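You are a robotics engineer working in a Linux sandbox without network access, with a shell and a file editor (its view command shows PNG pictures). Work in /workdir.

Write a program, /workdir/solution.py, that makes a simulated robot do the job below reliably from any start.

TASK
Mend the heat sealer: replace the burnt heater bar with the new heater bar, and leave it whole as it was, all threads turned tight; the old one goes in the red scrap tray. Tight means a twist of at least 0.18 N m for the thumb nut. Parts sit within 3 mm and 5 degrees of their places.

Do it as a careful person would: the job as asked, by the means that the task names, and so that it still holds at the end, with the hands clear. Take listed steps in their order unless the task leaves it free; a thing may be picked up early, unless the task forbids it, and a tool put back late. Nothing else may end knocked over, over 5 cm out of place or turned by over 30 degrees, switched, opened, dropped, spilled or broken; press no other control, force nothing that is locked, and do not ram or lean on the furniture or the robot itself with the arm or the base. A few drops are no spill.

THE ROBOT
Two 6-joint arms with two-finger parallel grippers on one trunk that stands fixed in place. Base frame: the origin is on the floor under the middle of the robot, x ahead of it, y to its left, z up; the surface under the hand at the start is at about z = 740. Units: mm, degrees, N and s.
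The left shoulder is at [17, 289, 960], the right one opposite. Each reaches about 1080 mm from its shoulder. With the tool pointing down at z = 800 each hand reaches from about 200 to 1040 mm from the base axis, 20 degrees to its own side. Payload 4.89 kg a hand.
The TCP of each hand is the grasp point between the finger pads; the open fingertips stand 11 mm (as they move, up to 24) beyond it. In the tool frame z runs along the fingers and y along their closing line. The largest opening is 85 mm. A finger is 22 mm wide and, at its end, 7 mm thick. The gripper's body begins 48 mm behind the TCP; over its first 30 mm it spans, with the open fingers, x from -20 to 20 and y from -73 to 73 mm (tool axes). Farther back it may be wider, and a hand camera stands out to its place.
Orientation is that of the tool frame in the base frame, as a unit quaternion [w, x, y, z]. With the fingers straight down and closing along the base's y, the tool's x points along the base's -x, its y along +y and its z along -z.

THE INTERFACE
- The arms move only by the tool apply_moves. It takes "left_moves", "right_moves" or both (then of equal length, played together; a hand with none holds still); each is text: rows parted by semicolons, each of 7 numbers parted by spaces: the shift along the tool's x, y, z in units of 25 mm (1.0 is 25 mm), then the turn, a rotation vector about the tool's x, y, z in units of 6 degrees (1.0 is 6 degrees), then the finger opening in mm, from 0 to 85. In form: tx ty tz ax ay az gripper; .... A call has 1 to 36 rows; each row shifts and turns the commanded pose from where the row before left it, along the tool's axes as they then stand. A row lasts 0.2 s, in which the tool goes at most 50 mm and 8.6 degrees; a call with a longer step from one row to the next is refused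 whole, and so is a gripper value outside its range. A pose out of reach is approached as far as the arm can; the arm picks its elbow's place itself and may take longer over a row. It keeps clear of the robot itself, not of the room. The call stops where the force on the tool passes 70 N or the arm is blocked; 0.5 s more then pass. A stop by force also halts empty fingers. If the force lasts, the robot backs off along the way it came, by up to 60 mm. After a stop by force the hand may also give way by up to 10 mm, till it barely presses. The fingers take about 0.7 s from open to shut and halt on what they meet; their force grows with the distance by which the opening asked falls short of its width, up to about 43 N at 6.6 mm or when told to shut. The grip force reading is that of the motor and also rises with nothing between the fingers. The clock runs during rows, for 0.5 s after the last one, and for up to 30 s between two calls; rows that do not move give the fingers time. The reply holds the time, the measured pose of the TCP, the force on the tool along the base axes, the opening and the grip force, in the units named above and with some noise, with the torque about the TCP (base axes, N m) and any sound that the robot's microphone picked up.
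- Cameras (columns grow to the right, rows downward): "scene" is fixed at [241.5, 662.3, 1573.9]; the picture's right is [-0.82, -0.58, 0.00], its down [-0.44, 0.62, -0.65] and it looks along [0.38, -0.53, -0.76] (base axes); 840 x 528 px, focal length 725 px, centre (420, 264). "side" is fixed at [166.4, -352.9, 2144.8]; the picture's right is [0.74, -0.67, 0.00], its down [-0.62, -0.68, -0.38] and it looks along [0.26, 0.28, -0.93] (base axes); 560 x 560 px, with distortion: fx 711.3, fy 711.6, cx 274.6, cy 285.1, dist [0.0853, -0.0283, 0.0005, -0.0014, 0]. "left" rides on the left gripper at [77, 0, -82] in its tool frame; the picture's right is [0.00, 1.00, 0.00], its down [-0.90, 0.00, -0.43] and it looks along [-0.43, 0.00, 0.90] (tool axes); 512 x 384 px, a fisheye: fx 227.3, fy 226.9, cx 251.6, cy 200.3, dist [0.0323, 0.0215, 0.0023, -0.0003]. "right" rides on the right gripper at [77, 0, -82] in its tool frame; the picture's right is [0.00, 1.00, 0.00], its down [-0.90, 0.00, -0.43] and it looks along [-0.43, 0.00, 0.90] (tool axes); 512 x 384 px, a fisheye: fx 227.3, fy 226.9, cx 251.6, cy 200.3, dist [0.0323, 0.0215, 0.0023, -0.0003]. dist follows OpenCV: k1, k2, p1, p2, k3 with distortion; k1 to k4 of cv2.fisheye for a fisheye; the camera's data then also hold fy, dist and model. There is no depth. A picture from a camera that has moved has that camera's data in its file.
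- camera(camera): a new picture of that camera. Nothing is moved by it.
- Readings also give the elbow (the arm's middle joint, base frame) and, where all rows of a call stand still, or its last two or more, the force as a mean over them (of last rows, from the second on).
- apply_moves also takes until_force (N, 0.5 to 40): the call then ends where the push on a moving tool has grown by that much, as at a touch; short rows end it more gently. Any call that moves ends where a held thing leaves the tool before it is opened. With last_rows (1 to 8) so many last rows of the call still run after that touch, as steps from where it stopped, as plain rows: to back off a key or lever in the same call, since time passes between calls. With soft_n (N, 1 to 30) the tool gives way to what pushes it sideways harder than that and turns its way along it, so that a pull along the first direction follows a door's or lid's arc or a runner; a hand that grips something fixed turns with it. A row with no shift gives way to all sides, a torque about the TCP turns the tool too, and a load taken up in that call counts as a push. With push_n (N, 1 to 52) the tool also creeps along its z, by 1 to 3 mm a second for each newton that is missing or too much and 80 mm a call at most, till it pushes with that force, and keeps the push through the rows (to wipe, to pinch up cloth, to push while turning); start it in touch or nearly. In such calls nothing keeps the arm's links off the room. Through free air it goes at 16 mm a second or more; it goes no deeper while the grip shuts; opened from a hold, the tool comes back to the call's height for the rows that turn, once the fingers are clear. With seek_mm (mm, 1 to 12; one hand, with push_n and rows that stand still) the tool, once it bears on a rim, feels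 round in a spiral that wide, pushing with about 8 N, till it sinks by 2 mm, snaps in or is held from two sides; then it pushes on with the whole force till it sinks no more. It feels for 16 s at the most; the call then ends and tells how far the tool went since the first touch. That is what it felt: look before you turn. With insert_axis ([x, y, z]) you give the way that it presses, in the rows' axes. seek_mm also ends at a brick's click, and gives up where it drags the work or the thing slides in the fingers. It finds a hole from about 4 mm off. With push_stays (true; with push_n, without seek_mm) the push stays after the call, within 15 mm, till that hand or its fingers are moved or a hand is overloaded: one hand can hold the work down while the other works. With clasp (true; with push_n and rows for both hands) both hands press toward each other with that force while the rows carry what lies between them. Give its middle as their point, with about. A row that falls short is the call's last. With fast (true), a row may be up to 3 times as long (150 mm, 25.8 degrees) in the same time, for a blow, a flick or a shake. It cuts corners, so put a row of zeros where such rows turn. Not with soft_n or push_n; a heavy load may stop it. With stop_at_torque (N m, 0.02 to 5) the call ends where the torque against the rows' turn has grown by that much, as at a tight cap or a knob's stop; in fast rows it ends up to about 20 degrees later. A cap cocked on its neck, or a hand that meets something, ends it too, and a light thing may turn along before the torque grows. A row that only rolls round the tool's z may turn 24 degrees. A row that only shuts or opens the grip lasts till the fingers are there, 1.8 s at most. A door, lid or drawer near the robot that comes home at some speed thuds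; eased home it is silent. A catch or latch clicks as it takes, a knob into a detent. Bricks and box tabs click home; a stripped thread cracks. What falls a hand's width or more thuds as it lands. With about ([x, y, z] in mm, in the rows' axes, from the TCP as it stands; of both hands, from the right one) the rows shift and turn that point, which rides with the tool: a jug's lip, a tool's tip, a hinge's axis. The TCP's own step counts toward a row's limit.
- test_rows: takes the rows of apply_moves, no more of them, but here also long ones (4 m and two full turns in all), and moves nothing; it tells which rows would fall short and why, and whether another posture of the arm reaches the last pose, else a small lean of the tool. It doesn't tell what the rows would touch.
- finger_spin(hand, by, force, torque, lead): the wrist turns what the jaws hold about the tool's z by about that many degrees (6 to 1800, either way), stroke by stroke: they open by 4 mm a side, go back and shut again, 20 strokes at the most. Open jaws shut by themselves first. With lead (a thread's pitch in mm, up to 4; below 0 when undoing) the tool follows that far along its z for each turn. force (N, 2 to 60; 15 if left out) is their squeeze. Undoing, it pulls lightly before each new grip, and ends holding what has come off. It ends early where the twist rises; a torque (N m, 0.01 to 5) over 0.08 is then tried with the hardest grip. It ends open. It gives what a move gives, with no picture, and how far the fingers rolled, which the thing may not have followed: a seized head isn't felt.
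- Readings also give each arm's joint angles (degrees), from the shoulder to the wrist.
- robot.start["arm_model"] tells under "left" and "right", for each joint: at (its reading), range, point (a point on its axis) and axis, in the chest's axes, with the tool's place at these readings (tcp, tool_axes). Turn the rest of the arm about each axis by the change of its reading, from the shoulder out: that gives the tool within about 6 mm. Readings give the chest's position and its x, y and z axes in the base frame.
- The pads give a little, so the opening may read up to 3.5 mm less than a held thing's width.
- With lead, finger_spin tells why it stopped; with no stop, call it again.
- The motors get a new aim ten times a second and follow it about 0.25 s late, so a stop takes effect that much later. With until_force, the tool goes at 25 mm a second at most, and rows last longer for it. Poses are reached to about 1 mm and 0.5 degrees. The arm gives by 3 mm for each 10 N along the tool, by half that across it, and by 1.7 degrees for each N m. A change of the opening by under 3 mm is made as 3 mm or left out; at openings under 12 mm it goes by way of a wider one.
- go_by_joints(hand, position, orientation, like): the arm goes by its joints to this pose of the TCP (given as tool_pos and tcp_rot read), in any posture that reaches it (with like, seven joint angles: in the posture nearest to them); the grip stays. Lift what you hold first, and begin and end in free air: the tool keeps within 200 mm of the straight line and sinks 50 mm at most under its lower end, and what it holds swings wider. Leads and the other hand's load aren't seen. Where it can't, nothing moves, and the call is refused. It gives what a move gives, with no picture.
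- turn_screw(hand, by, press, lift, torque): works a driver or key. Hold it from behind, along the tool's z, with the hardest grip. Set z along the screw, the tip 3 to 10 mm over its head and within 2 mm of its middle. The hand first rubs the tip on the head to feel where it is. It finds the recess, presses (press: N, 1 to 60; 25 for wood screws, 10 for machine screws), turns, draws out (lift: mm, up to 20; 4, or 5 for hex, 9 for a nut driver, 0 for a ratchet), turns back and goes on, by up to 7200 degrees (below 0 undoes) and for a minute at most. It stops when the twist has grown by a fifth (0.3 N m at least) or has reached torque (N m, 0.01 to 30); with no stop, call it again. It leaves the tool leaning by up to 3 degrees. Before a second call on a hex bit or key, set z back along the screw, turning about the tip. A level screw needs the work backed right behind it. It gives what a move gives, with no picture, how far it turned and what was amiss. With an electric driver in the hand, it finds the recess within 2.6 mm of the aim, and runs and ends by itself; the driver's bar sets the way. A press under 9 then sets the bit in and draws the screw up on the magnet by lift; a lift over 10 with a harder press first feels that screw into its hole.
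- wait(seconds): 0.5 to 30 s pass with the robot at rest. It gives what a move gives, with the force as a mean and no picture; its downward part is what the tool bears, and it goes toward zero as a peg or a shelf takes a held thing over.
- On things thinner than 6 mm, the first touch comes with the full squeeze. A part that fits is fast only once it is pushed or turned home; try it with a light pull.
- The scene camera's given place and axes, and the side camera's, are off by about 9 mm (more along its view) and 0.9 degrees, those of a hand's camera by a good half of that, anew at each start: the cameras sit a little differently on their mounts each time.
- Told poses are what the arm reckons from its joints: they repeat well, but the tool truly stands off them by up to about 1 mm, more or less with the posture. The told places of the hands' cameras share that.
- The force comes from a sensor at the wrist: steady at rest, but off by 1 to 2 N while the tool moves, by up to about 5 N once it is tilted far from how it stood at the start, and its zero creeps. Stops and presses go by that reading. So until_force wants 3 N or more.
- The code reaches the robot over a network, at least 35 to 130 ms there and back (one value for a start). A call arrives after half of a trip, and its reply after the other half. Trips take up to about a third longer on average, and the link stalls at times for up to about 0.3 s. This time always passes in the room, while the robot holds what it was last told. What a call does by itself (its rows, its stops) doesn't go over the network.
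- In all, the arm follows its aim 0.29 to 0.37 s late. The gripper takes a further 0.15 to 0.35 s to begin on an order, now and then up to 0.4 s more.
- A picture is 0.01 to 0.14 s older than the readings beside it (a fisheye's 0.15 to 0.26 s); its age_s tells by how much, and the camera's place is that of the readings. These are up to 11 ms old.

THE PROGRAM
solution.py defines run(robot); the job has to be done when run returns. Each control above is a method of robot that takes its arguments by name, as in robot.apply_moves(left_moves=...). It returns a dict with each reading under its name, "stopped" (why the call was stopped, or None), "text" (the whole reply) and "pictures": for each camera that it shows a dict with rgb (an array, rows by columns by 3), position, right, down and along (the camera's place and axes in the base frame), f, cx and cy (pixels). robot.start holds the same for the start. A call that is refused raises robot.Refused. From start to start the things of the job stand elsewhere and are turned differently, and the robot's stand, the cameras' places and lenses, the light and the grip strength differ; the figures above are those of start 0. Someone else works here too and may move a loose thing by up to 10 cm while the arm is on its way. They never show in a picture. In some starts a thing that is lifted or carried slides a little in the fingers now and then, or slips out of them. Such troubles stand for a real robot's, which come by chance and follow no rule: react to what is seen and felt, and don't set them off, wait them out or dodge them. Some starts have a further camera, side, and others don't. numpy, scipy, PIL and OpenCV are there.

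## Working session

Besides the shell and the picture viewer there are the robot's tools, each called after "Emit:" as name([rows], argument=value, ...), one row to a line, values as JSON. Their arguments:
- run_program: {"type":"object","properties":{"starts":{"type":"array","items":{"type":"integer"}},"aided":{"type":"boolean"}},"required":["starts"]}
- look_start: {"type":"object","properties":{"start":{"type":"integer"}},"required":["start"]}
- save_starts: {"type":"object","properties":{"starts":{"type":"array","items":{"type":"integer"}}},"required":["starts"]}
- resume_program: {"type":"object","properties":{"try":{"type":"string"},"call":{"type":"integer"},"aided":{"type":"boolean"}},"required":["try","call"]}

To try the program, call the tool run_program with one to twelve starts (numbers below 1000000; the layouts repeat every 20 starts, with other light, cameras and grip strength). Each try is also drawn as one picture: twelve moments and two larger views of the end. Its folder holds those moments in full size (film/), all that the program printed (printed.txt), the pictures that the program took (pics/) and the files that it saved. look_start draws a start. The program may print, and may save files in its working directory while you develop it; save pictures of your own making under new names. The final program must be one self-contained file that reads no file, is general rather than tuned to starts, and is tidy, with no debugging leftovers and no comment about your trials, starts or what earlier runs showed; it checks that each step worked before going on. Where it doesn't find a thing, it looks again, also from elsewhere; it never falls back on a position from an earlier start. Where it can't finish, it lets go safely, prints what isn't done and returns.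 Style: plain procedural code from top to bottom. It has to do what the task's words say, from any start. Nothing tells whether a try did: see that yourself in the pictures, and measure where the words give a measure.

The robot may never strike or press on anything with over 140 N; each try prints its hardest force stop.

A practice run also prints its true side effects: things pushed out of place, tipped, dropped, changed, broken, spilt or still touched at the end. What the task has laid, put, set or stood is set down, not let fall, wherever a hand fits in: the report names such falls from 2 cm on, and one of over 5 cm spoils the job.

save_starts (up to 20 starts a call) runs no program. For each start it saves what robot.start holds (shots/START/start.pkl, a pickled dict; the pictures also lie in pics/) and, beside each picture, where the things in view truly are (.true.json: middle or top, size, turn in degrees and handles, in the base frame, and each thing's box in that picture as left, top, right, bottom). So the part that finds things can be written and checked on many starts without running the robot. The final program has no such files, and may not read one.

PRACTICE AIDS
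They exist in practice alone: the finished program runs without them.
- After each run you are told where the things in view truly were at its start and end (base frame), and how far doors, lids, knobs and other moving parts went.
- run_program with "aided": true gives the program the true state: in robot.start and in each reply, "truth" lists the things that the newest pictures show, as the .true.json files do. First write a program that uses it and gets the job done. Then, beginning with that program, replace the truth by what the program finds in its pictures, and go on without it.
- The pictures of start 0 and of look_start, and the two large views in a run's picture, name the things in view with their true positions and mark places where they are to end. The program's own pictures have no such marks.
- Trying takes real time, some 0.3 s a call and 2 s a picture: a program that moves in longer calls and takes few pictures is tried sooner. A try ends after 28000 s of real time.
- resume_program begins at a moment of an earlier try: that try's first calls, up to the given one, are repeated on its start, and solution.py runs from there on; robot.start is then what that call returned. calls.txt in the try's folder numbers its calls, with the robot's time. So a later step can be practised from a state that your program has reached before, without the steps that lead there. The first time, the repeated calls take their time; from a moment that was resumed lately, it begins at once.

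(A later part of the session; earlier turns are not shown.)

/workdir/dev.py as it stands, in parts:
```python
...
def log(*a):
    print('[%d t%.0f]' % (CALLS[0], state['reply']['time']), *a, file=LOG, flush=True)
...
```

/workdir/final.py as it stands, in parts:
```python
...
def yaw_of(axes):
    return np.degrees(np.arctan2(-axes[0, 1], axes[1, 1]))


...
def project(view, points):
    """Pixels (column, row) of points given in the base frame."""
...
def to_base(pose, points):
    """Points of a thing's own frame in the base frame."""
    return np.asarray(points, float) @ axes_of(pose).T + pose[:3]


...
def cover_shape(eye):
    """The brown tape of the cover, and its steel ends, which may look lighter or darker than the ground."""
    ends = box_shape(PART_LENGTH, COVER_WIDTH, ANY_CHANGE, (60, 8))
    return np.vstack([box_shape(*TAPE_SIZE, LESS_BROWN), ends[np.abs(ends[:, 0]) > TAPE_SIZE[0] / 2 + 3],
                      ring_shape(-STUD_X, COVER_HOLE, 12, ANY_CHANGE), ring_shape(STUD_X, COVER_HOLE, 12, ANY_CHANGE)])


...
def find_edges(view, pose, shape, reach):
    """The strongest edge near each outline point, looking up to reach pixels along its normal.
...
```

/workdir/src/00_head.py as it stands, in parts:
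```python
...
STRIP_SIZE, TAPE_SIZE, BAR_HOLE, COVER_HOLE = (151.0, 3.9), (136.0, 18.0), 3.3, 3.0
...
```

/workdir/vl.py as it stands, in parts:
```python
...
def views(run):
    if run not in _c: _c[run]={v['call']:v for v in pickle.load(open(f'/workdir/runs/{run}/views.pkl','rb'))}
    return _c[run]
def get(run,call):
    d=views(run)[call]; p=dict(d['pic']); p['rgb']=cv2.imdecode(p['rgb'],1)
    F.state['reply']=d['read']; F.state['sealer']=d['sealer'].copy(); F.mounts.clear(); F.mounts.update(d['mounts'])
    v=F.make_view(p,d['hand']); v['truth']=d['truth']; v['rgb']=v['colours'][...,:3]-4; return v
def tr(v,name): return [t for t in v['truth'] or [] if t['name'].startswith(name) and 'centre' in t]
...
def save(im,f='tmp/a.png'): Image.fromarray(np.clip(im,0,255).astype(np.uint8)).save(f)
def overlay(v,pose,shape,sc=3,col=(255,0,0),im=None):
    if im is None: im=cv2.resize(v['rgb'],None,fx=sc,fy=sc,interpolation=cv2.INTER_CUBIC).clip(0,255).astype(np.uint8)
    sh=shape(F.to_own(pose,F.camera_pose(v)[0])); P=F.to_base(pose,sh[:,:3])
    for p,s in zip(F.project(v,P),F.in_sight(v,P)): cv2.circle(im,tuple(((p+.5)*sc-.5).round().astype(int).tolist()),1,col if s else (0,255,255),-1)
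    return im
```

View /workdir/runs/014_start2/film.png

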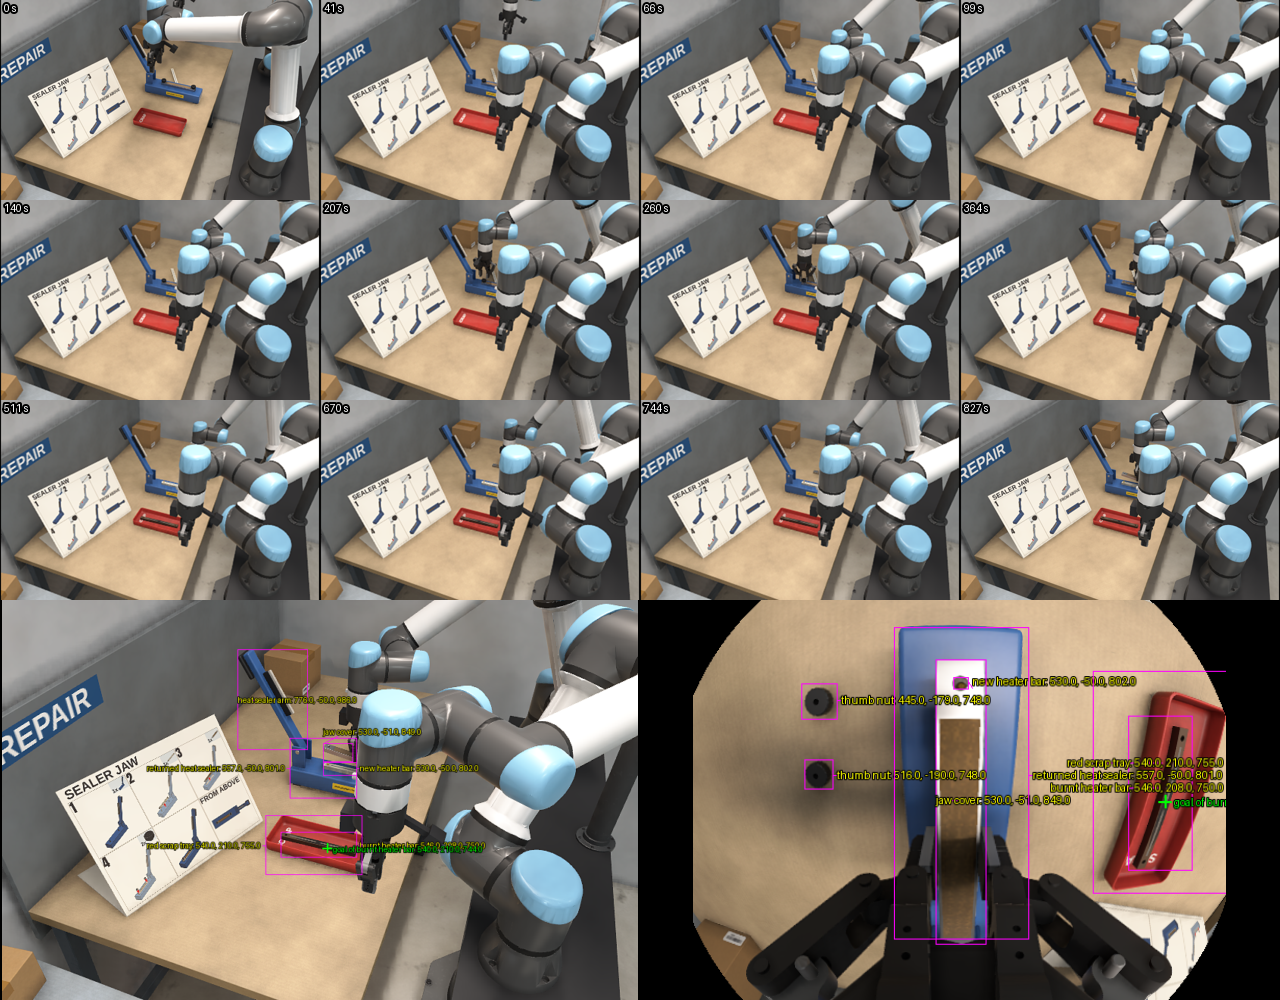

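```bash
cd /workdir && cat > t8.py <<'E'
from vl import *
import re,sys
def held_calls(run,part):
    out=[]
    for l in open(f'runs/{run}/log.txt'):
        m=re.match(r'\[(\d+) t\d+\]\s+fit_pose \(\(view\), (\w+), .*\((4, 2, 4, 1|3, 2, 1, 0)\)',l)
        if m and m[2].startswith(part) and int(m[1]) not in out: out.append(int(m[1]))
    return out
if __name__=='__main__':
  ims=[]
  for s in (2,3,4,5,8,9):
    run=f'014_start{s}'; c=held_calls(run,'cover')[0]; v=get(run,c)
    nom=np.r_[v['tool_place']+(14-26.5)*F.UP,F.yaw_of(v['tool_axes']),0]
    im=overlay(v,nom,F.cover_shape,3)
    ims.append(im[60:1000,640:880]); print(s,c,tr(v,'jaw')[0])
  save(np.hstack(ims))
E
python3 t8.py | cut -c1-200
```

```text
2 242 {'name': 'jaw cover', 'centre': [530.0, -50.0, 847.0], 'size': [23.0, 194.0, 14.0], 'yaw': -90.0, 'tilt': 0, 'foot_top_z': [841.0, 854.0]}
3 247 {'name': 'jaw cover', 'centre': [429.0, -100.0, 848.0], 'size': [23.0, 194.0, 14.0], 'yaw': -90.0, 'tilt': 0, 'foot_top_z': [841.0, 855.0]}
4 247 {'name': 'jaw cover', 'centre': [529.0, -50.0, 847.0], 'size': [23.0, 194.0, 14.0], 'yaw': -90.0, 'tilt': 0, 'foot_top_z': [841.0, 854.0]}
5 242 {'name': 'jaw cover', 'centre': [529.0, 0.0, 848.0], 'size': [23.0, 194.0, 14.0], 'yaw': -90.0, 'tilt': 0, 'foot_top_z': [841.0, 855.0]}
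8 242 {'name': 'jaw cover', 'centre': [530.0, -1.0, 848.0], 'size': [23.0, 194.0, 14.0], 'yaw': -90.0, 'tilt': 0, 'foot_top_z': [841.0, 855.0]}
9 242 {'name': 'jaw cover', 'centre': [430.0, 50.0, 848.0], 'size': [23.0, 194.0, 14.0], 'yaw': -90.0, 'tilt': 0, 'foot_top_z': [841.0, 855.0]}
```

View /workdir/tmp/a.png

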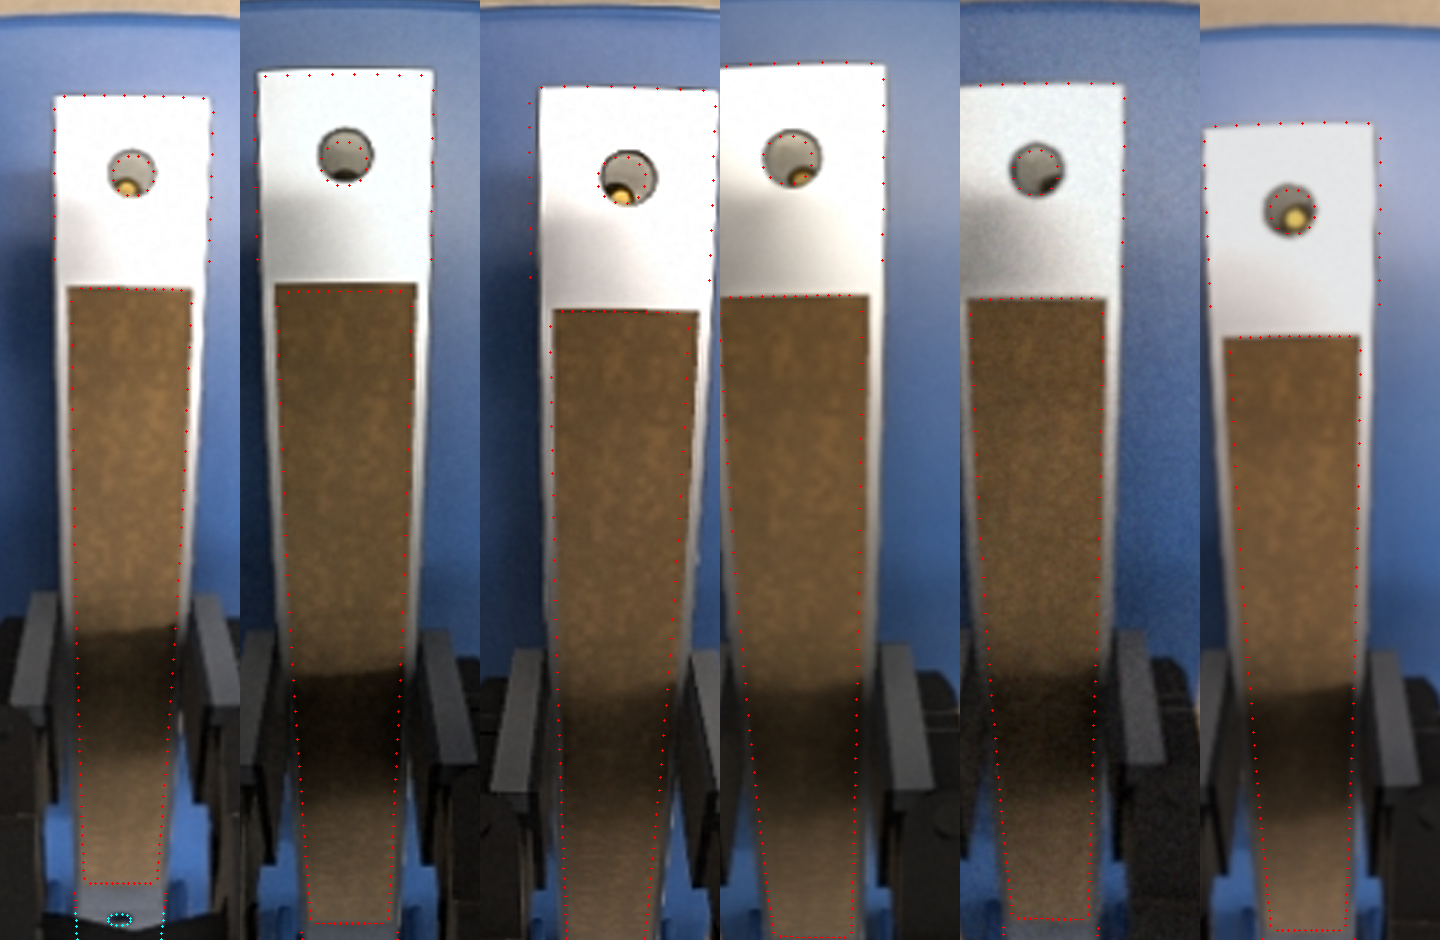

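```bash
cd /workdir && cat > t9.py <<'E'
from t8 import *
def resid_mm(v,pose,shape,reach=4):
    f,n,g=F.find_edges(v,pose,shape,reach)
    P=F.project(v,F.to_base(pose,shape[:,:3])); out=np.pad(shape[:,3:5],((0,0),(0,1)))
    sc=((F.project(v,F.to_base(pose,shape[:,:3]+0.1*out))-P)*n).sum(1)*10
    r=((f-P)*n).sum(1)/sc; r[~g]=np.nan; return r,sc
if __name__=='__main__':
 import warnings; warnings.simplefilter('ignore')
 for s in (2,3,4,5,6,7,8,9):
    run=f'014_start{s}'
    for c in held_calls(run,'cover')[:2]:
        v=get(run,c)
        nom=np.r_[v['tool_place']+(14-26.5)*F.UP,F.yaw_of(v['tool_axes']),0]
        S=F.cover_shape(0); r,sc=resid_mm(v,nom,S,6); n=len(S); m=np.nanmedian
        ends=S[104:n-40]; re_=r[104:n-40]
        print(s,c,'tapeW near %.2f far %.2f'%(F.TAPE_SIZE[1]+m(r[0:15])+m(r[40:55]),F.TAPE_SIZE[1]+m(r[28:40])+m(r[68:80])),'tape near end %.2f far %.2f'%(-68-m(r[80:92]),68+m(r[92:104])),
          'W %.2f'%(23+m(re_[(ends[:,0]<0)&(ends[:,1]<0)])+m(re_[(ends[:,0]<0)&(ends[:,1]>0)])),'end %.2f'%(-97-m(r[n-40:n-32])),'hole r %.2f'%(3+np.nanmean(r[n-24:n-12])),'hole x %.2f'%(-85+2*np.nanmean(r[n-24:n-12]*S[n-24:n-12,3])),'sc %.1f'%sc[n-20])
E
python3 t9.py
```

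```text
2 242 tapeW near 18.95 far 22.41 tape near end -68.34 far 68.56 W 22.24 end -97.02 hole r 3.62 hole x -85.44 sc 2.3
2 263 tapeW near 18.92 far 22.45 tape near end -68.17 far 67.80 W 22.17 end -96.64 hole r 3.62 hole x -85.31 sc 2.3
3 247 tapeW near 19.09 far 22.55 tape near end -69.19 far 67.99 W 22.12 end -97.75 hole r 3.57 hole x -86.25 sc 2.5
3 268 tapeW near 19.06 far 22.44 tape near end -68.29 far 69.45 W 22.11 end -96.75 hole r 3.69 hole x -85.30 sc 2.5
4 247 tapeW near 19.00 far 22.05 tape near end -68.42 far 68.15 W 22.08 end -96.94 hole r 3.45 hole x -85.59 sc 2.6
4 263 tapeW near 19.41 far 22.00 tape near end -68.01 far 64.24 W 22.86 end -97.49 hole r 3.74 hole x -85.57 sc 2.6
5 242 tapeW near 18.97 far 22.15 tape near end -68.09 far 68.44 W 22.10 end -96.73 hole r 3.63 hole x -85.21 sc 2.7
5 261 tapeW near 19.04 far 22.20 tape near end -68.25 far 69.37 W 22.16 end -96.89 hole r 3.57 hole x -85.37 sc 2.8
6 242 tapeW near 18.93 far 22.39 tape near end -68.13 far 68.73 W 22.31 end -97.11 hole r 3.51 hole x -85.45 sc 2.4
6 263 tapeW near 19.01 far 22.51 tape near end -67.37 far 70.28 W 22.55 end -96.53 hole r 3.07 hole x -84.23 sc 2.4
7 242 tapeW near 19.04 far 22.36 tape near end -68.14 far 68.63 W 22.17 end -96.96 hole r 3.64 hole x -85.45 sc 2.7
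7 263 tapeW near 18.94 far 22.30 tape near end -68.59 far 68.02 W 22.09 end -97.20 hole r 3.62 hole x -85.75 sc 2.6
8 242 tapeW near 18.95 far 22.14 tape near end -68.09 far 68.88 W 22.25 end -96.86 hole r 3.65 hole x -85.38 sc 2.5
8 263 tapeW near 19.00 far 22.10 tape near end -68.74 far 67.88 W 22.31 end -97.58 hole r 3.58 hole x -86.01 sc 2.5
9 242 tapeW near 18.98 far 22.10 tape near end -68.12 far 68.78 W 22.20 end -96.83 hole r 3.52 hole x -85.27 sc 2.5
9 258 tapeW near 18.10 far 23.09 tape near end -69.07 far nan W 20.31 end -95.06 hole r 3.16 hole x -84.67 sc 2.5
```

```bash
cd /workdir && n=$(grep -n ">> fit_nut" runs/014_start9/log.txt | head -1 | cut -d: -f1); sed -n "$n,+150p" runs/014_start9/log.txt | grep -v "camera right\|fit_pose\|plan_grip" | cut -c1-200
```

```text
[268 t565] >> fit_nut (right, 0, [360.83 -66.57 740.  ])
[268 t565] >> pick_up (right, thumb nut, [360.83 -66.57 740.  ])
[269 t567] r n2  [429.4, 48.9, 868.9] e [-0.1 -0.   0.4] yaw-0.5 F [0.1, 0.2, 0.0] T [-0.03, 0.02, 0.01] w 85.3  
[270 t570] r n10  [360.9, -66.1, 925.7] e [ 0.1  0.5 -0.3] yaw-0.5 F [0.4, 0.5, 0.0] T [-0.08, 0.08, 0.02] w 84.8  
[271 t570]    spot_part (view, thumb nut, [360.83 -66.57 926.  ], 130) -> [360.64 -68.45 757.     0.     0.  ]
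[272 t572] r n2  [360.8, -66.1, 925.8] e [-0.1  0.   0.1] yaw-0.5 F [0.2, 0.4, 0.2] T [-0.07, 0.04, 0.02] w 44.7  
[273 t574] r n8  [360.4, -68.8, 832.0] e [-0.2 -0.3  0.5] yaw-0.0 F [0.3, 0.1, 0.5] T [-0.02, 0.05, 0.02] w 44.7  
[274 t574]    spot_part (view, thumb nut, [360.64 -68.45 757.     0.     0.  ], 120) -> [360.4  -68.12 757.     0.     0.  ]
[275 t576] r n5  [360.5, -68.8, 794.6] e [ 0.1 -0.7  0.1] yaw-0.5 F [0.1, 0.1, 0.3] T [-0.02, 0.03, 0.02] w 35.9  
[276 t577] r n3  [360.8, -68.7, 790.2] e [ 0.4 -0.6 -0.3] yaw-0.5 F [0.0, 0.0, 0.4] T [-0.01, 0.0, 0.02] w 35.9  
[277 t580] r n8 {'until_force': 6} [360.9, -68.3, 766.3] e [ 0.4  0.  -0.2] yaw-0.5 F [0.3, 0.1, 0.5] T [-0.04, 0.05, 0.04] w 35.9  
[278 t581] r n2  [360.9, -68.3, 766.3] e [ 0.4  0.  -0.2] yaw-0.5 F [0.3, 0.2, 0.5] T [-0.05, 0.06, 0.04] w 26.0  
[278 t581]    pick_up  -> None
[278 t581] >> start_nut (right, 0)
[279 t581]    held_pose (view, thumb nut) -> [352.08 -68.69 764.04  -0.46  -2.51]
[280 t586] r n18  [429.7, 49.3, 867.5] e [ 0.1  0.3 -0.5] yaw-0.1 F [0.1, -0.3, -0.1] T [0.03, 0.01, 0.01] w 26.0  
[281 t586]    held_pose (view, thumb nut) -> [432.68  48.69 854.74  -0.11  -0.06]
[282 t589] r n11  [333.2, 50.3, 856.1] e [-0.2  0.4  0.1] yaw-0.1 F [0.2, 0.1, 0.0] T [-0.02, 0.02, 0.04] w 26.0  
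[282 t589] >> slide_on (right, [333.36  49.94 841.  ], [[-1.  0.  0.]
 [ 0.  1.  0.]
 [ 0.  0. -1.]], 9)
[283 t590] r n3  [333.0, 50.1, 851.7] e [-0.4  0.2 -0.3] yaw-0.6 F [0.4, 0.4, 0.5] T [-0.07, 0.07, 0.02] w 26.0  
[284 t591] r n3  [333.2, 50.1, 850.6] e [-0.2  0.2 -0.4] yaw-0.6 F [0.3, 0.3, 0.4] T [-0.05, 0.04, 0.03] w 26.0  
[285 t592] r n3  [333.2, 50.2, 850.7] e [-0.2  0.3  0.7] yaw-0.6 F [0.3, 0.2, 0.6] T [-0.03, 0.04, 0.03] w 26.0  
[286 t597] r n18 {'until_force': 4} [333.6, 50.1, 840.7] e [0.3 0.1 2.7] yaw-0.6 F [0.3, 0.2, 1.3] T [-0.02, 0.03, 0.02] w 26.0 stopped in row 18 (right hand): the force on the tool changed by as mu 
[286 t597]    slide_on  -> True
[286 t597]    start_nut  -> None
[286 t597] >> screw_down (right, 0)
[287 t599] r n8  [345.2, 49.5, 840.8] e [-0.  -0.4 -0.7] yaw100.1 F [0.1, 0.1, 0.0] T [-0.03, 0.02, 0.01] w 35.7  ['heard: thud, thud']
[288 t600] r n2  [345.1, 49.5, 842.2] e [-0.1 -0.4  0.7] yaw99.6 F [0.1, 0.2, -0.1] T [-0.03, 0.02, 0.0] w 35.7  
[289 t602] r n2  [344.8, 49.6, 844.1] e [-0.4 -0.1  2.2] yaw99.6 F [-1.3, -1.3, 6.8] T [-0.16, 0.1, 0.01] w 0.0  
[290 t604] r n2  [344.8, 49.6, 844.1] e [-0.4 -0.1  2.2] yaw99.6 F [0.3, 0.3, 0.1] T [-0.04, 0.07, 0.0] w 35.9  
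[290 t604] >> clear_hand (right)
[291 t606] r n2  [344.8, 49.6, 844.1] e [-0.4 -0.1  2.2] yaw99.6 F [0.3, 0.6, -0.1] T [-0.09, 0.04, 0.01] w 39.9  
[291 t606]    clear_hand  -> None
[291 t606] >> fit_nut (right, 0, [360.83 -66.57 740.  ])
[291 t606] >> pick_up (right, thumb nut, [360.83 -66.57 740.  ])
[292 t608] r n2  [344.9, 49.6, 844.1] e [-0.3 -0.1  2.2] yaw99.6 F [0.3, 0.5, 0.1] T [-0.07, 0.05, 0.0] w 85.3  
[293 t612] r n20  [360.7, -66.4, 926.4] e [-0.1  0.2  0.4] yaw-0.3 F [0.1, 0.1, 0.2] T [-0.02, 0.04, 0.01] w 85.3  
[294 t612]    spot_part (view, thumb nut, [360.83 -66.57 926.  ], 130) -> None
[295 t616] r n11  [448.9, -151.1, 1015.4] e [ 0.4  0.1 -0.6] yaw-0.2 F [-0.2, 0.1, 0.1] T [-0.03, -0.01, 0.02] w 85.3  
[296 t616]    spot_part (view, thumb nut, [ 448.47 -151.25 1016.  ], 280) -> [ 451.86 -185.3   757.      0.      0.  ]
[297 t617] r n2  [448.9, -151.1, 1015.4] e [0. 0. 0.] yaw-0.2 F [0.0, 0.3, 0.3] T [-0.05, 0.02, 0.02] w 45.1  
[298 t620] r n11  [451.9, -185.1, 831.7] e [0.  0.2 0.2] yaw-0.3 F [0.1, 0.5, 0.4] T [-0.08, 0.02, 0.03] w 45.1  
[299 t620]    spot_part (view, thumb nut, [ 451.86 -185.3   757.      0.      0.  ], 120) -> [ 452.9  -184.93  757.      0.      0.  ]
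[300 t622] r n5  [452.5, -184.9, 795.1] e [-0.4  0.   0.6] yaw-0.3 F [0.5, 0.1, 0.0] T [-0.03, 0.07, 0.0] w 35.3  
[301 t624] r n3  [452.5, -184.9, 790.8] e [-0.4  0.   0.3] yaw-0.3 F [0.2, 0.4, 0.3] T [-0.06, 0.03, 0.03] w 35.3  
[302 t626] r n9 {'until_force': 6} [453.0, -185.0, 765.8] e [ 0.2 -0.1 -0.7] yaw-0.3 F [0.3, 0.2, 0.5] T [-0.04, 0.05, 0.03] w 35.3  
[303 t628] r n2  [452.9, -185.0, 766.0] e [ 0.1 -0.1 -0.5] yaw-0.3 F [0.0, 0.3, 1.2] T [-0.05, 0.02, 0.02] w 26.0  
[303 t628]    pick_up  -> None
[303 t628] >> start_nut (right, 0)
[304 t628]    held_pose (view, thumb nut) -> [ 455.71 -185.62  754.05   -0.34    0.68]
[305 t633] r n24  [429.1, 49.2, 867.7] e [-0.3  0.4 -0.3] yaw-0.3 F [0.4, 0.2, 0.1] T [-0.04, 0.06, 0.02] w 26.0  
[306 t633]    held_pose (view, thumb nut) -> [431.9   48.19 854.91  -0.34   0.63]
[307 t636] r n10  [345.3, 49.4, 856.4] e [ 0.2 -0.4  0.4] yaw-0.3 F [-0.1, 0.2, 0.4] T [-0.04, -0.01, 0.03] w 26.0  
[307 t636] >> slide_on (right, [345.07  49.8  841.  ], [[-1.    0.01  0.  ]
 [ 0.01  1.    0.  ]
 [ 0.    0.   -1.  ]], 9)
[308 t637] r n3  [345.0, 50.3, 851.9] e [-0.1  0.5 -0.1] yaw-0.3 F [0.3, 0.1, 0.1] T [-0.02, 0.04, 0.02] w 26.0  
[309 t639] r n3  [345.3, 49.4, 850.8] e [ 0.2 -0.4 -0.2] yaw-0.3 F [0.1, 0.2, 0.5] T [-0.04, 0.02, 0.02] w 26.0  
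[310 t640] r n3  [345.2, 49.3, 849.8] e [ 0.1 -0.5 -0.2] yaw-0.3 F [0.0, 0.2, 0.4] T [-0.04, 0.01, 0.01] w 26.0  
[311 t643] r n18 {'until_force': 4} [344.8, 49.3, 840.6] e [-0.3 -0.3  2.6] yaw-0.3 F [-1.6, -0.9, 0.4] T [-0.06, -0.01, 0.02] w 26.0 stopped in row 15 (right hand): the force on the tool changed by a
[311 t643]    slide_on  -> True
[311 t643]    start_nut  -> None
[311 t643] >> screw_down (right, 0)
[312 t646] r n8  [345.3, 50.3, 841.8] e [0.2 0.5 0.3] yaw99.8 F [0.3, 0.1, 0.1] T [-0.03, 0.05, 0.0] w 35.7  
[313 t647] r n2  [345.3, 50.4, 841.9] e [0.2 0.6 0.4] yaw99.8 F [0.2, 0.0, 0.2] T [-0.02, 0.03, 0.01] w 35.7  
[314 t649] r n2  [345.3, 49.1, 842.1] e [ 0.1 -1.   0.4] yaw99.8 F [0.3, 0.0, 0.3] T [0.01, 0.12, 0.0] w 25.6  
[315 t654] r n16 {'stop_at_torque': 0.12} [345.2, 49.1, 841.6] e [ 0.  -1.  -0.1] yaw-100.2 F [0.0, 0.3, 0.0] T [-0.08, 0.01, 0.02] w 25.6  
[316 t657] r n12  [345.2, 49.5, 841.2] e [ 0.1 -0.3  0.1] yaw99.7 F [0.2, 0.1, 0.0] T [-0.02, 0.03, 0.02] w 35.3  
[317 t658] r n2  [345.2, 49.5, 841.2] e [ 0.1 -0.3  0.1] yaw99.7 F [0.3, 0.1, 0.3] T [-0.02, 0.04, 0.02] w 35.3  
[318 t660] r n2  [345.2, 49.5, 841.3] e [ 0.1 -0.2  0.2] yaw99.7 F [-0.1, 0.3, 0.7] T [-0.06, 0.02, 0.03] w 26.0  
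[319 t664] r n16 {'stop_at_torque': 0.12} [345.2, 49.4, 840.8] e [ 0.1 -0.3 -0.3] yaw-100.4 F [-0.3, 0.2, 0.1] T [-0.05, -0.03, 0.02] w 26.0  
[320 t668] r n12  [345.1, 49.3, 840.3] e [ 0.1 -0.5 -0.3] yaw99.7 F [0.1, 0.5, 0.1] T [-0.08, 0.01, 0.02] w 35.7  
[321 t669] r n2  [345.1, 49.3, 840.4] e [ 0.1 -0.5 -0.2] yaw99.6 F [0.0, 0.5, 0.0] T [-0.08, 0.0, 0.02] w 35.7  
[322 t671] r n2  [345.1, 49.3, 840.4] e [ 0.  -0.4 -0.1] yaw99.6 F [0.3, 0.3, 0.3] T [-0.08, 0.06, 0.02] w 25.2  
[323 t674] r n16 {'stop_at_torque': 0.12} [345.1, 49.2, 840.0] e [ 0.  -0.5 -0.5] yaw-100.7 F [1.0, -3.0, 0.3] T [-0.02, -0.01, 0.04] w 25.2  
[324 t678] r n12  [345.2, 49.5, 840.4] e [ 0.1 -0.2  0.2] yaw99.7 F [-0.2, 0.6, 0.1] T [-0.09, -0.01, 0.01] w 35.3  
[325 t679] r n2  [345.2, 49.5, 840.4] e [ 0.1 -0.2  0.2] yaw99.7 F [-0.2, 0.2, 0.1] T [-0.03, -0.01, 0.01] w 35.3  
[326 t680] r n2  [345.1, 49.5, 840.4] e [-0.  -0.1  0.2] yaw99.7 F [-0.6, 0.2, 0.3] T [-0.05, 0.0, -0.02] w 25.6  
[327 t685] r n16 {'stop_at_torque': 0.12} [345.0, 49.1, 840.0] e [-0.1 -0.5 -0.2] yaw-100.6 F [0.6, -3.0, 0.5] T [-0.02, 0.0, 0.05] w 25.6  
[328 t688] r n12  [344.7, 50.0, 839.4] e [-0.5  0.4 -0.3] yaw99.8 F [0.3, 0.0, 0.0] T [0.0, 0.05, 0.02] w 35.3  
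[329 t689] r n2  [344.6, 50.1, 839.5] e [-0.6  0.5 -0.2] yaw99.7 F [0.3, 0.2, 0.2] T [-0.02, 0.05, 0.02] w 35.3  
[330 t691] r n2  [344.9, 50.1, 839.6] e [-0.1  0.4 -0.1] yaw99.7 F [1.6, 0.2, 0.1] T [0.01, 0.03, -0.02] w 26.0  
[331 t695] r n16 {'stop_at_torque': 0.12} [345.0, 48.9, 839.4] e [-0.  -0.8 -0.3] yaw-100.7 F [1.0, -2.5, 0.5] T [-0.06, -0.02, 0.03] w 26.0  
[332 t698] r n12  [345.1, 49.1, 839.7] e [-0.2 -0.3  0.4] yaw99.4 F [0.1, 0.3, 0.3] T [-0.06, 0.03, 0.02] w 35.7  
[333 t700] r n2  [344.9, 49.0, 839.8] e [-0.4 -0.4  0.5] yaw99.3 F [0.0, -0.1, 0.4] T [0.0, -0.01, 0.02] w 35.7  
[334 t701] r n2  [345.1, 49.1, 839.9] e [-0.1 -0.2  0.5] yaw99.3 F [0.5, 0.3, 0.6] T [-0.04, -0.03, 0.01] w 25.6  
[335 t705] r n16 {'stop_at_torque': 0.12} [345.1, 49.6, 839.3] e [-0.1  0.3 -0.1] yaw-100.6 F [0.7, 0.6, 0.3] T [-0.02, -0.06, 0.03] w 25.6  
[336 t708] r n12  [345.1, 49.5, 838.2] e [-0.2  0.  -0.6] yaw99.6 F [0.1, 0.2, 0.8] T [-0.04, 0.02, 0.01] w 35.3  
[337 t709] r n2  [345.0, 49.5, 838.2] e [-0.3  0.  -0.6] yaw99.5 F [0.2, 0.2, 0.8] T [-0.05, 0.04, 0.02] w 35.3  
[338 t711] r n2  [345.1, 49.7, 839.5] e [-0.1  0.2  0.9] yaw99.5 F [0.1, 0.5, 0.6] T [-0.02, 0.07, 0.02] w 25.6  
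[339 t715] r n16 {'stop_at_torque': 0.12} [345.2, 48.8, 838.8] e [-0.  -0.7  0.2] yaw-100.9 F [-2.8, -1.4, 0.9] T [-0.09, -0.01, 0.05] w 25.6  
[340 t718] r n12  [345.6, 49.1, 838.5] e [ 0.5 -0.3  0.1] yaw99.5 F [-0.3, 0.2, 0.3] T [-0.03, -0.05, 0.0] w 35.3  
[341 t719] r n2  [345.6, 49.1, 838.5] e [ 0.5 -0.3  0.1] yaw99.4 F [0.1, 0.4, 0.7] T [-0.06, 0.01, 0.01] w 35.3  
[342 t721] r n2  [345.3, 49.0, 838.5] e [ 0.1 -0.3  0.1] yaw100.0 F [-0.5, -0.3, 0.7] T [-0.11, -0.01, 0.0] w 26.0  
[343 t725] r n16 {'stop_at_torque': 0.12} [345.3, 49.6, 838.2] e [ 0.1  0.3 -0.2] yaw-100.3 F [0.2, 0.1, 0.1] T [-0.03, 0.02, 0.01] w 26.0  
[344 t728] r n12  [345.5, 49.5, 838.4] e [0.4 0.1 0.5] yaw99.7 F [0.2, -0.1, 0.1] T [-0.01, 0.04, 0.01] w 35.7  
[345 t729] r n2  [345.4, 49.5, 838.4] e [0.3 0.1 0.5] yaw99.7 F [0.3, 0.1, 0.2] T [-0.04, 0.06, 0.01] w 35.7  
[346 t731] r n2  [345.1, 49.5, 837.4] e [-0.1  0.1 -0.7] yaw99.7 F [-0.9, -0.3, 1.1] T [-0.04, 0.0, -0.01] w 25.6  
[347 t735] r n16 {'stop_at_torque': 0.12} [345.1, 49.4, 836.9] e [-0.1 -0.  -1.2] yaw-100.3 F [0.3, 0.9, -2.1] T [-0.01, 0.03, -0.01] w 25.6  
[348 t740] r n12  [345.0, 49.8, 837.4] e [-0.1  0.4 -0.1] yaw99.6 F [0.1, 0.1, 0.4] T [-0.03, 0.03, 0.02] w 35.3  
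[349 t741] r n2  [345.0, 49.8, 837.4] e [-0.1  0.4 -0.1] yaw99.6 F [0.0, 0.3, 0.5] T [-0.04, 0.02, 0.02] w 35.3  
[350 t743] r n2  [345.0, 49.8, 837.5] e [-0.1  0.2  0. ] yaw99.6 F [-0.1, -0.3, 0.8] T [0.0, 0.02, 0.04] w 25.6  
[351 t746] r n16 {'stop_at_torque': 0.12} [345.1, 49.2, 837.0] e [ 0.  -0.4 -0.5] yaw-100.8 F [1.1, -2.6, 0.2] T [-0.02, 0.15, 0.02] w 25.6  
[352 t750] r n12  [345.1, 49.2, 836.8] e [-0.1 -0.1 -0.3] yaw99.7 F [-0.2, -0.2, 0.3] T [0.02, -0.02, 0.02] w 35.3  
[353 t751] r n2  [345.1, 49.2, 836.8] e [-0.1 -0.1 -0.3] yaw99.5 F [-0.1, -0.1, 0.2] T [0.02, 0.01, 0.02] w 35.3  
[354 t753] r n2  [345.1, 49.2, 836.9] e [-0.1 -0.1 -0.1] yaw99.5 F [-0.1, 0.4, 0.2] T [0.04, 0.01, 0.0] w 26.0  
```

```bash
cd /workdir && n=$(grep -n ">> fit_nut" runs/014_start9/log.txt | head -1 | cut -d: -f1); sed -n "$((n+151)),+32p" runs/014_start9/log.txt | grep -v "camera right\|fit_pose\|plan_grip" | cut -c1-200; cat > t10.py <<'E'
from vl import *
ims=[]
for c in (274,279,281,304,306):
    v=get('014_start9',c); t=tr(v,'thumb'); t=min(t,key=lambda t:np.linalg.norm(np.array(t['centre'])-v['tool_place'])); print(c,t,v['tool_place'])
    pose=np.r_[t['centre'][:2],t['centre'][2]+8.5,0,0]
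    if c!=274: pose[:3]=v['tool_place']+[0,0,-9.5]
    im=overlay(v,pose,F.nut_shape,4); p=(F.project(v,pose[:3])*4).astype(int)
    raw=cv2.resize(v['rgb'],None,fx=4,fy=4,interpolation=cv2.INTER_CUBIC).clip(0,255); raw=255*(raw/255)**.5
    sl=np.s_[p[1]-170:p[1]+130,p[0]-150:p[0]+150]
    ims.append(np.vstack([im[sl],raw[sl]]))
save(np.hstack(ims))
E
python3 t10.py
```

```text
[355 t756] r n16 {'stop_at_torque': 0.12} [345.1, 49.5, 836.5] e [-0.1  0.2 -0.5] yaw-66.0 F [-0.6, 0.5, 0.5] T [-0.05, -0.02, -0.11] w 26.0 stopped in row 13 (right hand): the torque grew by the amou
[356 t760] r n13  [345.2, 49.6, 837.4] e [-0.   0.3  0.3] yaw100.0 F [0.0, 0.2, 0.2] T [-0.04, 0.01, 0.0] w 35.7  
[357 t762] r n2  [345.2, 49.5, 837.5] e [ 0.  -0.1  0.1] yaw100.0 F [-1.2, -0.3, 1.4] T [-0.06, -0.2, 0.04] w 25.2  
[358 t763] r n4  [345.2, 49.5, 837.4] e [ 0.  -0.1  0. ] yaw92.3 F [0.4, 0.4, 0.0] T [0.06, 0.14, 0.04] w 25.2  
[359 t764] r n4  [345.2, 49.5, 837.4] e [ 0.  -0.1  0. ] yaw84.5 F [-0.4, -0.3, 0.1] T [0.11, 0.16, 0.1] w 25.2  
[360 t766] r n4  [345.3, 49.5, 837.4] e [ 0.1 -0.1  0. ] yaw76.4 F [0.3, -0.3, 0.4] T [0.08, 0.27, 0.04] w 25.2  
[361 t767] r n4  [345.3, 49.4, 837.4] e [ 0.1 -0.2  0. ] yaw68.7 F [1.1, 0.3, -0.2] T [-0.12, -0.21, 0.25] w 25.2  
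[362 t769] r n4  [345.4, 49.6, 837.3] e [ 0.2  0.  -0.1] yaw60.7 F [0.1, 1.4, -0.1] T [0.13, 0.18, 0.22] w 25.2  
[363 t770] r n4  [345.4, 49.6, 837.2] e [ 0.2  0.  -0.2] yaw52.7 F [-1.1, -0.6, 0.9] T [-0.2, -0.27, 0.34] w 25.2  
[364 t772] r n4  [345.5, 49.6, 837.1] e [ 0.3  0.  -0.3] yaw44.9 F [-0.5, -0.6, 1.2] T [-0.17, -0.15, 0.42] w 25.2  
[365 t773] r n2  [345.5, 49.6, 837.1] e [ 0.3  0.  -0.3] yaw44.3 F [-0.1, 0.2, 0.1] T [-0.05, 0.0, 0.01] w 35.3  
[366 t775] r n4  [345.4, 49.5, 872.4] e [ 0.2 -0.1  0. ] yaw44.3 F [0.0, -0.1, -0.3] T [0.02, 0.02, 0.0] w 35.3  
[366 t775]    screw_down  -> None
[366 t775]    fit_nut  -> None
[366 t775] >> fit_nut (right, 1, [ 452.52 -183.22  740.  ])
[366 t775] >> pick_up (right, thumb nut, [ 452.52 -183.22  740.  ])
[367 t777] r n2  [345.4, 49.5, 872.4] e [ 0.1 -0.   0. ] yaw44.3 F [0.2, -0.2, -0.2] T [0.03, 0.03, 0.0] w 85.3  
[368 t780] r n14  [452.0, -183.4, 925.3] e [-0.5 -0.2 -0.7] yaw-0.1 F [-0.3, 0.3, -0.1] T [-0.05, -0.03, 0.02] w 85.3  
[369 t780]    spot_part (view, thumb nut, [ 452.52 -183.22  926.  ], 130) -> None
[370 t783] r n8  [448.7, -151.6, 1016.4] e [ 0.5 -0.2  0.4] yaw-0.6 F [0.0, -0.3, 0.0] T [0.04, 0.02, 0.01] w 85.3  
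[371 t783]    spot_part (view, thumb nut, [ 448.2  -151.37 1016.  ], 280) -> None
[372 t786] r n11  [449.5, 48.9, 1016.1] e [0.2 0.3 0.1] yaw-0.3 F [-0.1, -0.4, 0.2] T [0.07, -0.02, 0.01] w 85.3  
274 {'name': 'thumb nut', 'centre': [361.0, -67.0, 748.0], 'size': [26.0, 26.0, 17.0], 'yaw': -150.0, 'tilt': 0, 'foot_top_z': [740.0, 757.0]} [360.4 -68.8 832. ]
279 {'name': 'thumb nut', 'centre': [361.0, -68.0, 749.0], 'size': [26.0, 26.0, 17.0], 'yaw': -150.0, 'tilt': 0, 'foot_top_z': [740.0, 757.0]} [360.9 -68.3 766.3]
281 {'name': 'thumb nut', 'centre': [429.0, 50.0, 850.0], 'size': [26.0, 26.0, 17.0], 'yaw': -150.0, 'tilt': 0, 'foot_top_z': [841.0, 858.0]} [429.7  49.3 867.5]
304 {'name': 'thumb nut', 'centre': [453.0, -185.0, 749.0], 'size': [26.0, 26.0, 17.0], 'yaw': -149.0, 'tilt': 0, 'foot_top_z': [740.0, 757.0]} [ 452.9 -185.   766. ]
306 {'name': 'thumb nut', 'centre': [429.0, 49.0, 850.0], 'size': [26.0, 26.0, 17.0], 'yaw': -149.0, 'tilt': 0, 'foot_top_z': [841.0, 858.0]} [429.1  49.2 867.7]
```

View /workdir/tmp/a.png

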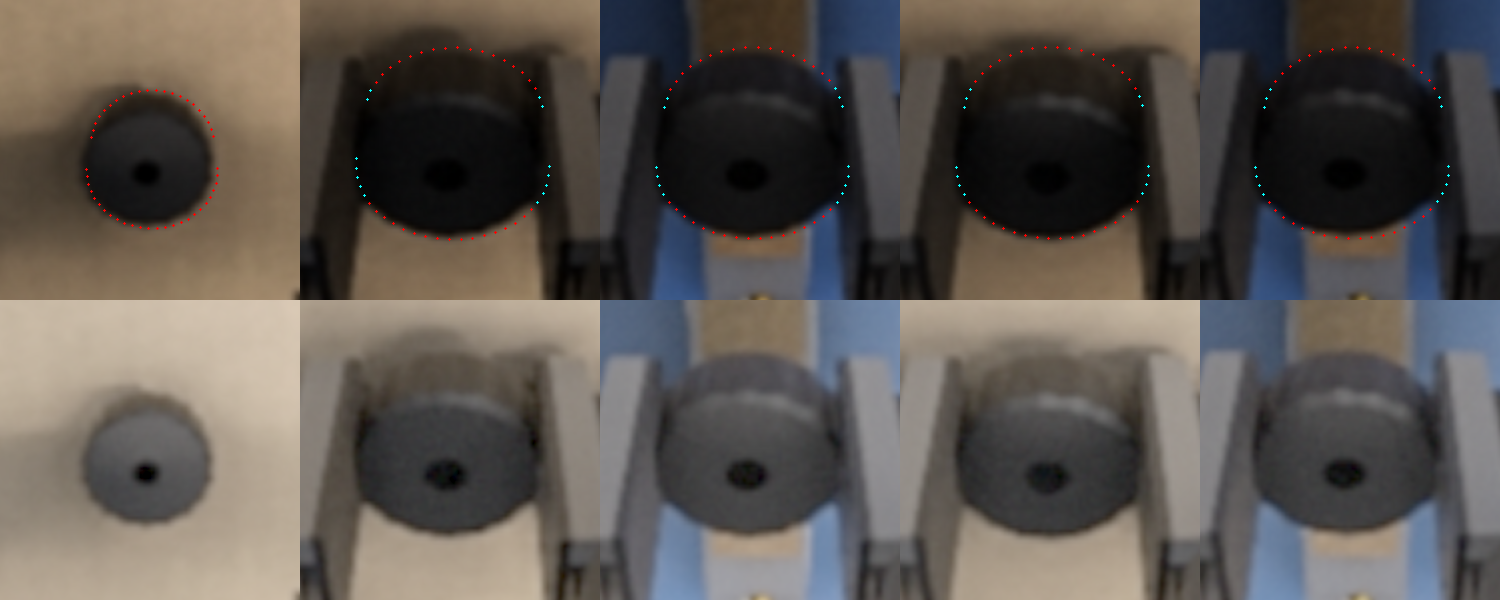

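```bash
cd /workdir && for s in 3 4 5; do echo == $s; grep -n -B7 -A9 "held thing left\|w 0.0" runs/014_start$s/log.txt | grep -v "fit_pose\|plan_grip\|free_places\|>>\|-> None" | awk '{print}' | sed "s/('new hea[^)]*), //; s/('burnt[^)]*)//; s/('thumb[^)]*), //g" | cut -c1-250 | tail -n +12 ; done | head -90
```

```text
== 3
29-[18 t40] camera right [('jaw cov', [430.0, -100.0, 803.0], -90.0, 0), ('thumb n', [515.0, -100.0, 818.0], -90.0, 0)]
31-[19 t43] r n2  [451.2, -299.5, 1016.7] e [0.  0.  0.1] yaw0.2 F [0.5, 0.3, 0.6] T [-0.05, 0.08, 0.04] w 34.7  
--
471:[306 t650] r n24  [430.9, -388.1, 814.6] e [-0.3 -0.  18.1] yaw0.2 F [0.7, 0.8, 0.8] T [-0.13, 0.12, 0.04] w 0.0 stopped in row 22 (right hand): the held thing left the tool; the comm ['heard: thud']
473-[307 t652] r n2  [431.1, -388.2, 814.5] e [ 0.2 -0.1 -0.1] yaw0.2 F [0.6, 0.6, 0.8] T [-0.1, 0.11, 0.02] w 40.0  
476-[308 t654] r n2  [431.1, -388.2, 814.5] e [ 0.2 -0.1 -0.1] yaw0.2 F [0.4, 0.8, 0.7] T [-0.14, 0.08, 0.03] w 85.1  
477-[309 t657] r n13  [450.6, -300.2, 1016.5] e [-0.3 -0.1  0.5] yaw0.2 F [0.7, 0.0, 0.6] T [-0.04, 0.1, 0.04] w 85.1  
478-[310 t657] camera right [('jaw cov', [431.0, -388.0, 747.0], -90.0, 0), ]
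== 4
29-[18 t39] camera right [('jaw cov', [530.0, -50.0, 803.0], -90.0, 0), ('thumb n', [615.0, -50.0, 818.0], -90.0, 0)]
31-[19 t41] r n2  [548.7, -250.6, 1015.6] e [0. 0. 0.] yaw0.0 F [-0.2, 0.1, -0.3] T [-0.02, -0.03, 0.01] w 35.1  
--
458:[303 t644] r n25  [530.2, -349.2, 868.6] e [ 0.4  0.1 71.8] yaw-0.1 F [0.0, 0.2, -0.7] T [-0.04, 0.03, 0.01] w 0.0 stopped in row 19 (right hand): the held thing left the tool; the comm ['heard: thud']
460-[304 t646] r n2  [530.2, -349.3, 868.6] e [ 0.  -0.1  0. ] yaw-0.1 F [-0.1, 0.7, -0.5] T [-0.1, 0.0, 0.02] w 40.1  
463-[305 t647] r n2  [530.2, -349.3, 868.6] e [ 0.  -0.1  0. ] yaw-0.1 F [-0.1, 0.6, -0.5] T [-0.08, 0.01, 0.02] w 84.7  
464-[306 t650] r n12  [549.3, -249.2, 1015.6] e [-0.5 -0.  -0.7] yaw-0.1 F [0.0, -0.5, -0.4] T [0.08, 0.0, 0.04] w 84.7  
465-[307 t650] camera right [('jaw cov', [534.0, -355.0, 747.0], -86.0, 0), ]
--
566-[353 t741] r n5  [637.9, -247.5, 794.7] e [-0.  -0.  -0.1] yaw-0.1 F [-0.2, 0.2, -0.1] T [-0.01, -0.01, 0.03] w 33.2  
567-[354 t742] r n3  [638.2, -247.4, 790.6] e [ 0.3  0.1 -0.2] yaw-0.1 F [-0.1, -0.2, -0.4] T [0.04, 0.0, 0.04] w 33.2  
568-[355 t744] r n8 {'until_force': 6} [638.4, -247.6, 766.4] e [ 0.4 -0.1 -0.4] yaw-0.1 F [-0.5, -0.3, 0.0] T [0.03, -0.06, 0.03] w 33.2  
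569-[356 t746] r n2  [638.4, -247.6, 766.4] e [ 0.4 -0.1 -0.4] yaw-0.1 F [-0.6, -0.2, 0.2] T [0.01, 0.0, 0.03] w 22.8  
572:[357 t751] r n27  [532.8, -66.0, 867.3] e [  3.  -16.5  -1. ] yaw-0.1 F [-0.7, -0.6, -0.3] T [0.1, -0.09, 0.03] w 0.0 stopped in row 22 (right hand): the held thing left the tool; the comm ['heard: thud']
574-[358 t753] r n2  [532.9, -65.7, 867.3] e [0.1 0.3 0. ] yaw-0.1 F [-0.1, -0.7, -0.2] T [0.11, -0.02, 0.03] w 40.1  
577-[359 t754] r n2  [532.9, -65.7, 867.3] e [0.1 0.3 0. ] yaw-0.1 F [-0.1, -0.7, -0.1] T [0.1, -0.02, 0.03] w 85.1  
578-[360 t758] r n15  [549.3, -249.4, 1016.5] e [-0.3  0.1  0.2] yaw-0.1 F [-0.4, 0.2, -0.4] T [-0.01, -0.05, 0.03] w 85.1  
579-[361 t758] camera right [('jaw cov', [540.0, -104.0, 747.0], -90.0, 0), ]
== 5
29-[18 t39] camera right [('jaw cov', [530.0, 0.0, 803.0], -90.0, 0), ('thumb n', [615.0, 0.0, 818.0], -90.0, 0)]
31-[19 t41] r n2  [549.5, -198.8, 1016.5] e [0.  0.1 0. ] yaw-0.3 F [0.1, -0.2, -0.1] T [0.0, 0.02, 0.03] w 35.2  
--
334-[242 t523]    held_pose (view, cover) -> [528.27   1.47 868.14   0.35 -10.7 ]
337:[243 t527] r n18  [585.5, -119.1, 818.1] e [-0.   0.2 21.4] yaw-0.6 F [1.5, -0.4, 0.2] T [0.03, 0.21, 0.02] w 0.0 stopped in row 15 (right hand): the held thing left the tool; the comm ['heard: thud']
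339-[244 t529] r n2  [585.4, -119.0, 818.5] e [-0.1  0.1  0.4] yaw-0.6 F [1.4, -0.3, 0.3] T [0.03, 0.21, 0.03] w 40.0  
342-[245 t530] r n2  [585.4, -119.0, 818.5] e [-0.1  0.1  0.4] yaw-0.6 F [1.2, -0.2, 0.3] T [0.02, 0.17, 0.03] w 85.2  
343-[246 t534] r n15  [548.8, -199.8, 1016.3] e [-0.2 -0.5  0.1] yaw-0.5 F [1.2, 0.0, 0.3] T [-0.02, 0.2, 0.02] w 85.2  
344-[247 t534] camera right [('jaw cov', [585.0, -121.0, 747.0], -92.0, 0), ]
```

```bash
cd /workdir && cat > slides.py <<'E'
from vl import *
import sys,glob
W={'jaw':(22.2,14),'new':(16,12),'bur':(16,12),'thu':(25.6,17)}
for d in sorted(sum([glob.glob(f'runs/{a}_start*') for a in sys.argv[1:]],[])):
    run=d[5:]; out=[]; n=0
    for c,v in views(run).items():
        h=v['hand']; p=np.array(v['read'][h+'_tool_pos']); w=v['read'][h+'_grip_width']
        for t in v['truth'] or []:
            k=t['name'][:3]
            if k in W and 'centre' in t and abs(w-W[k][0])<2.5 and np.linalg.norm(p-t['centre'])<45:
                off=np.array(t['centre'])-p+[0,0,26.5-W[k][1]/2]; n+=1
                if np.abs(off).max()>1.6 or t['tilt']>0: out.append(f"{c}:{k} {off.round(1)} tilt{t['tilt']}")
    print(run,n,'; '.join(out))
E
python3 slides.py 013 014
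```

```text
013_start0 3 
013_start1 3 
013_start12 3 356:new [ 0.   0.  -1.3] tilt1
013_start18 3 
014_start2 12 279:jaw [0.2 0.7 0. ] tilt7; 337:jaw [0.8 0.2 0.4] tilt7; 395:jaw [0.1 0.7 0. ] tilt8
014_start3 11 247:jaw [-2.1 -0.3  0.2] tilt0; 305:jaw [-0.6  0.1 -0.4] tilt2; 322:jaw [-1.1  0.5 -2.1] tilt0; 359:jaw [-1.3 -0.3 -3.4] tilt2; 375:jaw [-1.6  0.2 -2.8] tilt3
014_start4 9 86:thu [-0.5  0.3  1.1] tilt1; 263:jaw [-1.1  0.  -0.7] tilt2; 302:jaw [-0.2 -0.4 -1.1] tilt1; 335:jaw [ 0.1 -0.3 -0.6] tilt2
014_start5 8 282:jaw [ 0.6 -0.4 -3.1] tilt0
014_start6 15 279:jaw [ 1.6 -0.5  1.2] tilt4; 295:jaw [ 1.4 -0.3  1.2] tilt8; 311:jaw [ 1.8 -0.1  2.1] tilt11; 332:jaw [ 1.4 -0.3  0.6] tilt1; 348:jaw [ 1.2 -0.5  0.9] tilt6; 390:jaw [0.8 0.  0. ] tilt1; 406:jaw [ 1.5 -0.6  0.7] tilt4; 422:jaw [ 0.9 -0.4  1.4] tilt7
014_start7 11 152:thu [1.8 0.2 0.1] tilt0; 263:jaw [-0.7 -0.3 -0.2] tilt1; 300:jaw [-0.3  0.4 -0.2] tilt1; 359:jaw [-0.5 -0.4 -0.1] tilt2
014_start8 11 81:thu [ 0.7 -0.6 -0.4] tilt1; 279:jaw [-0.5 -0.3  0.4] tilt4; 295:jaw [-0.7 -0.1  0.5] tilt9
014_start9 9 258:jaw [0.6 0.6 0.8] tilt7
```

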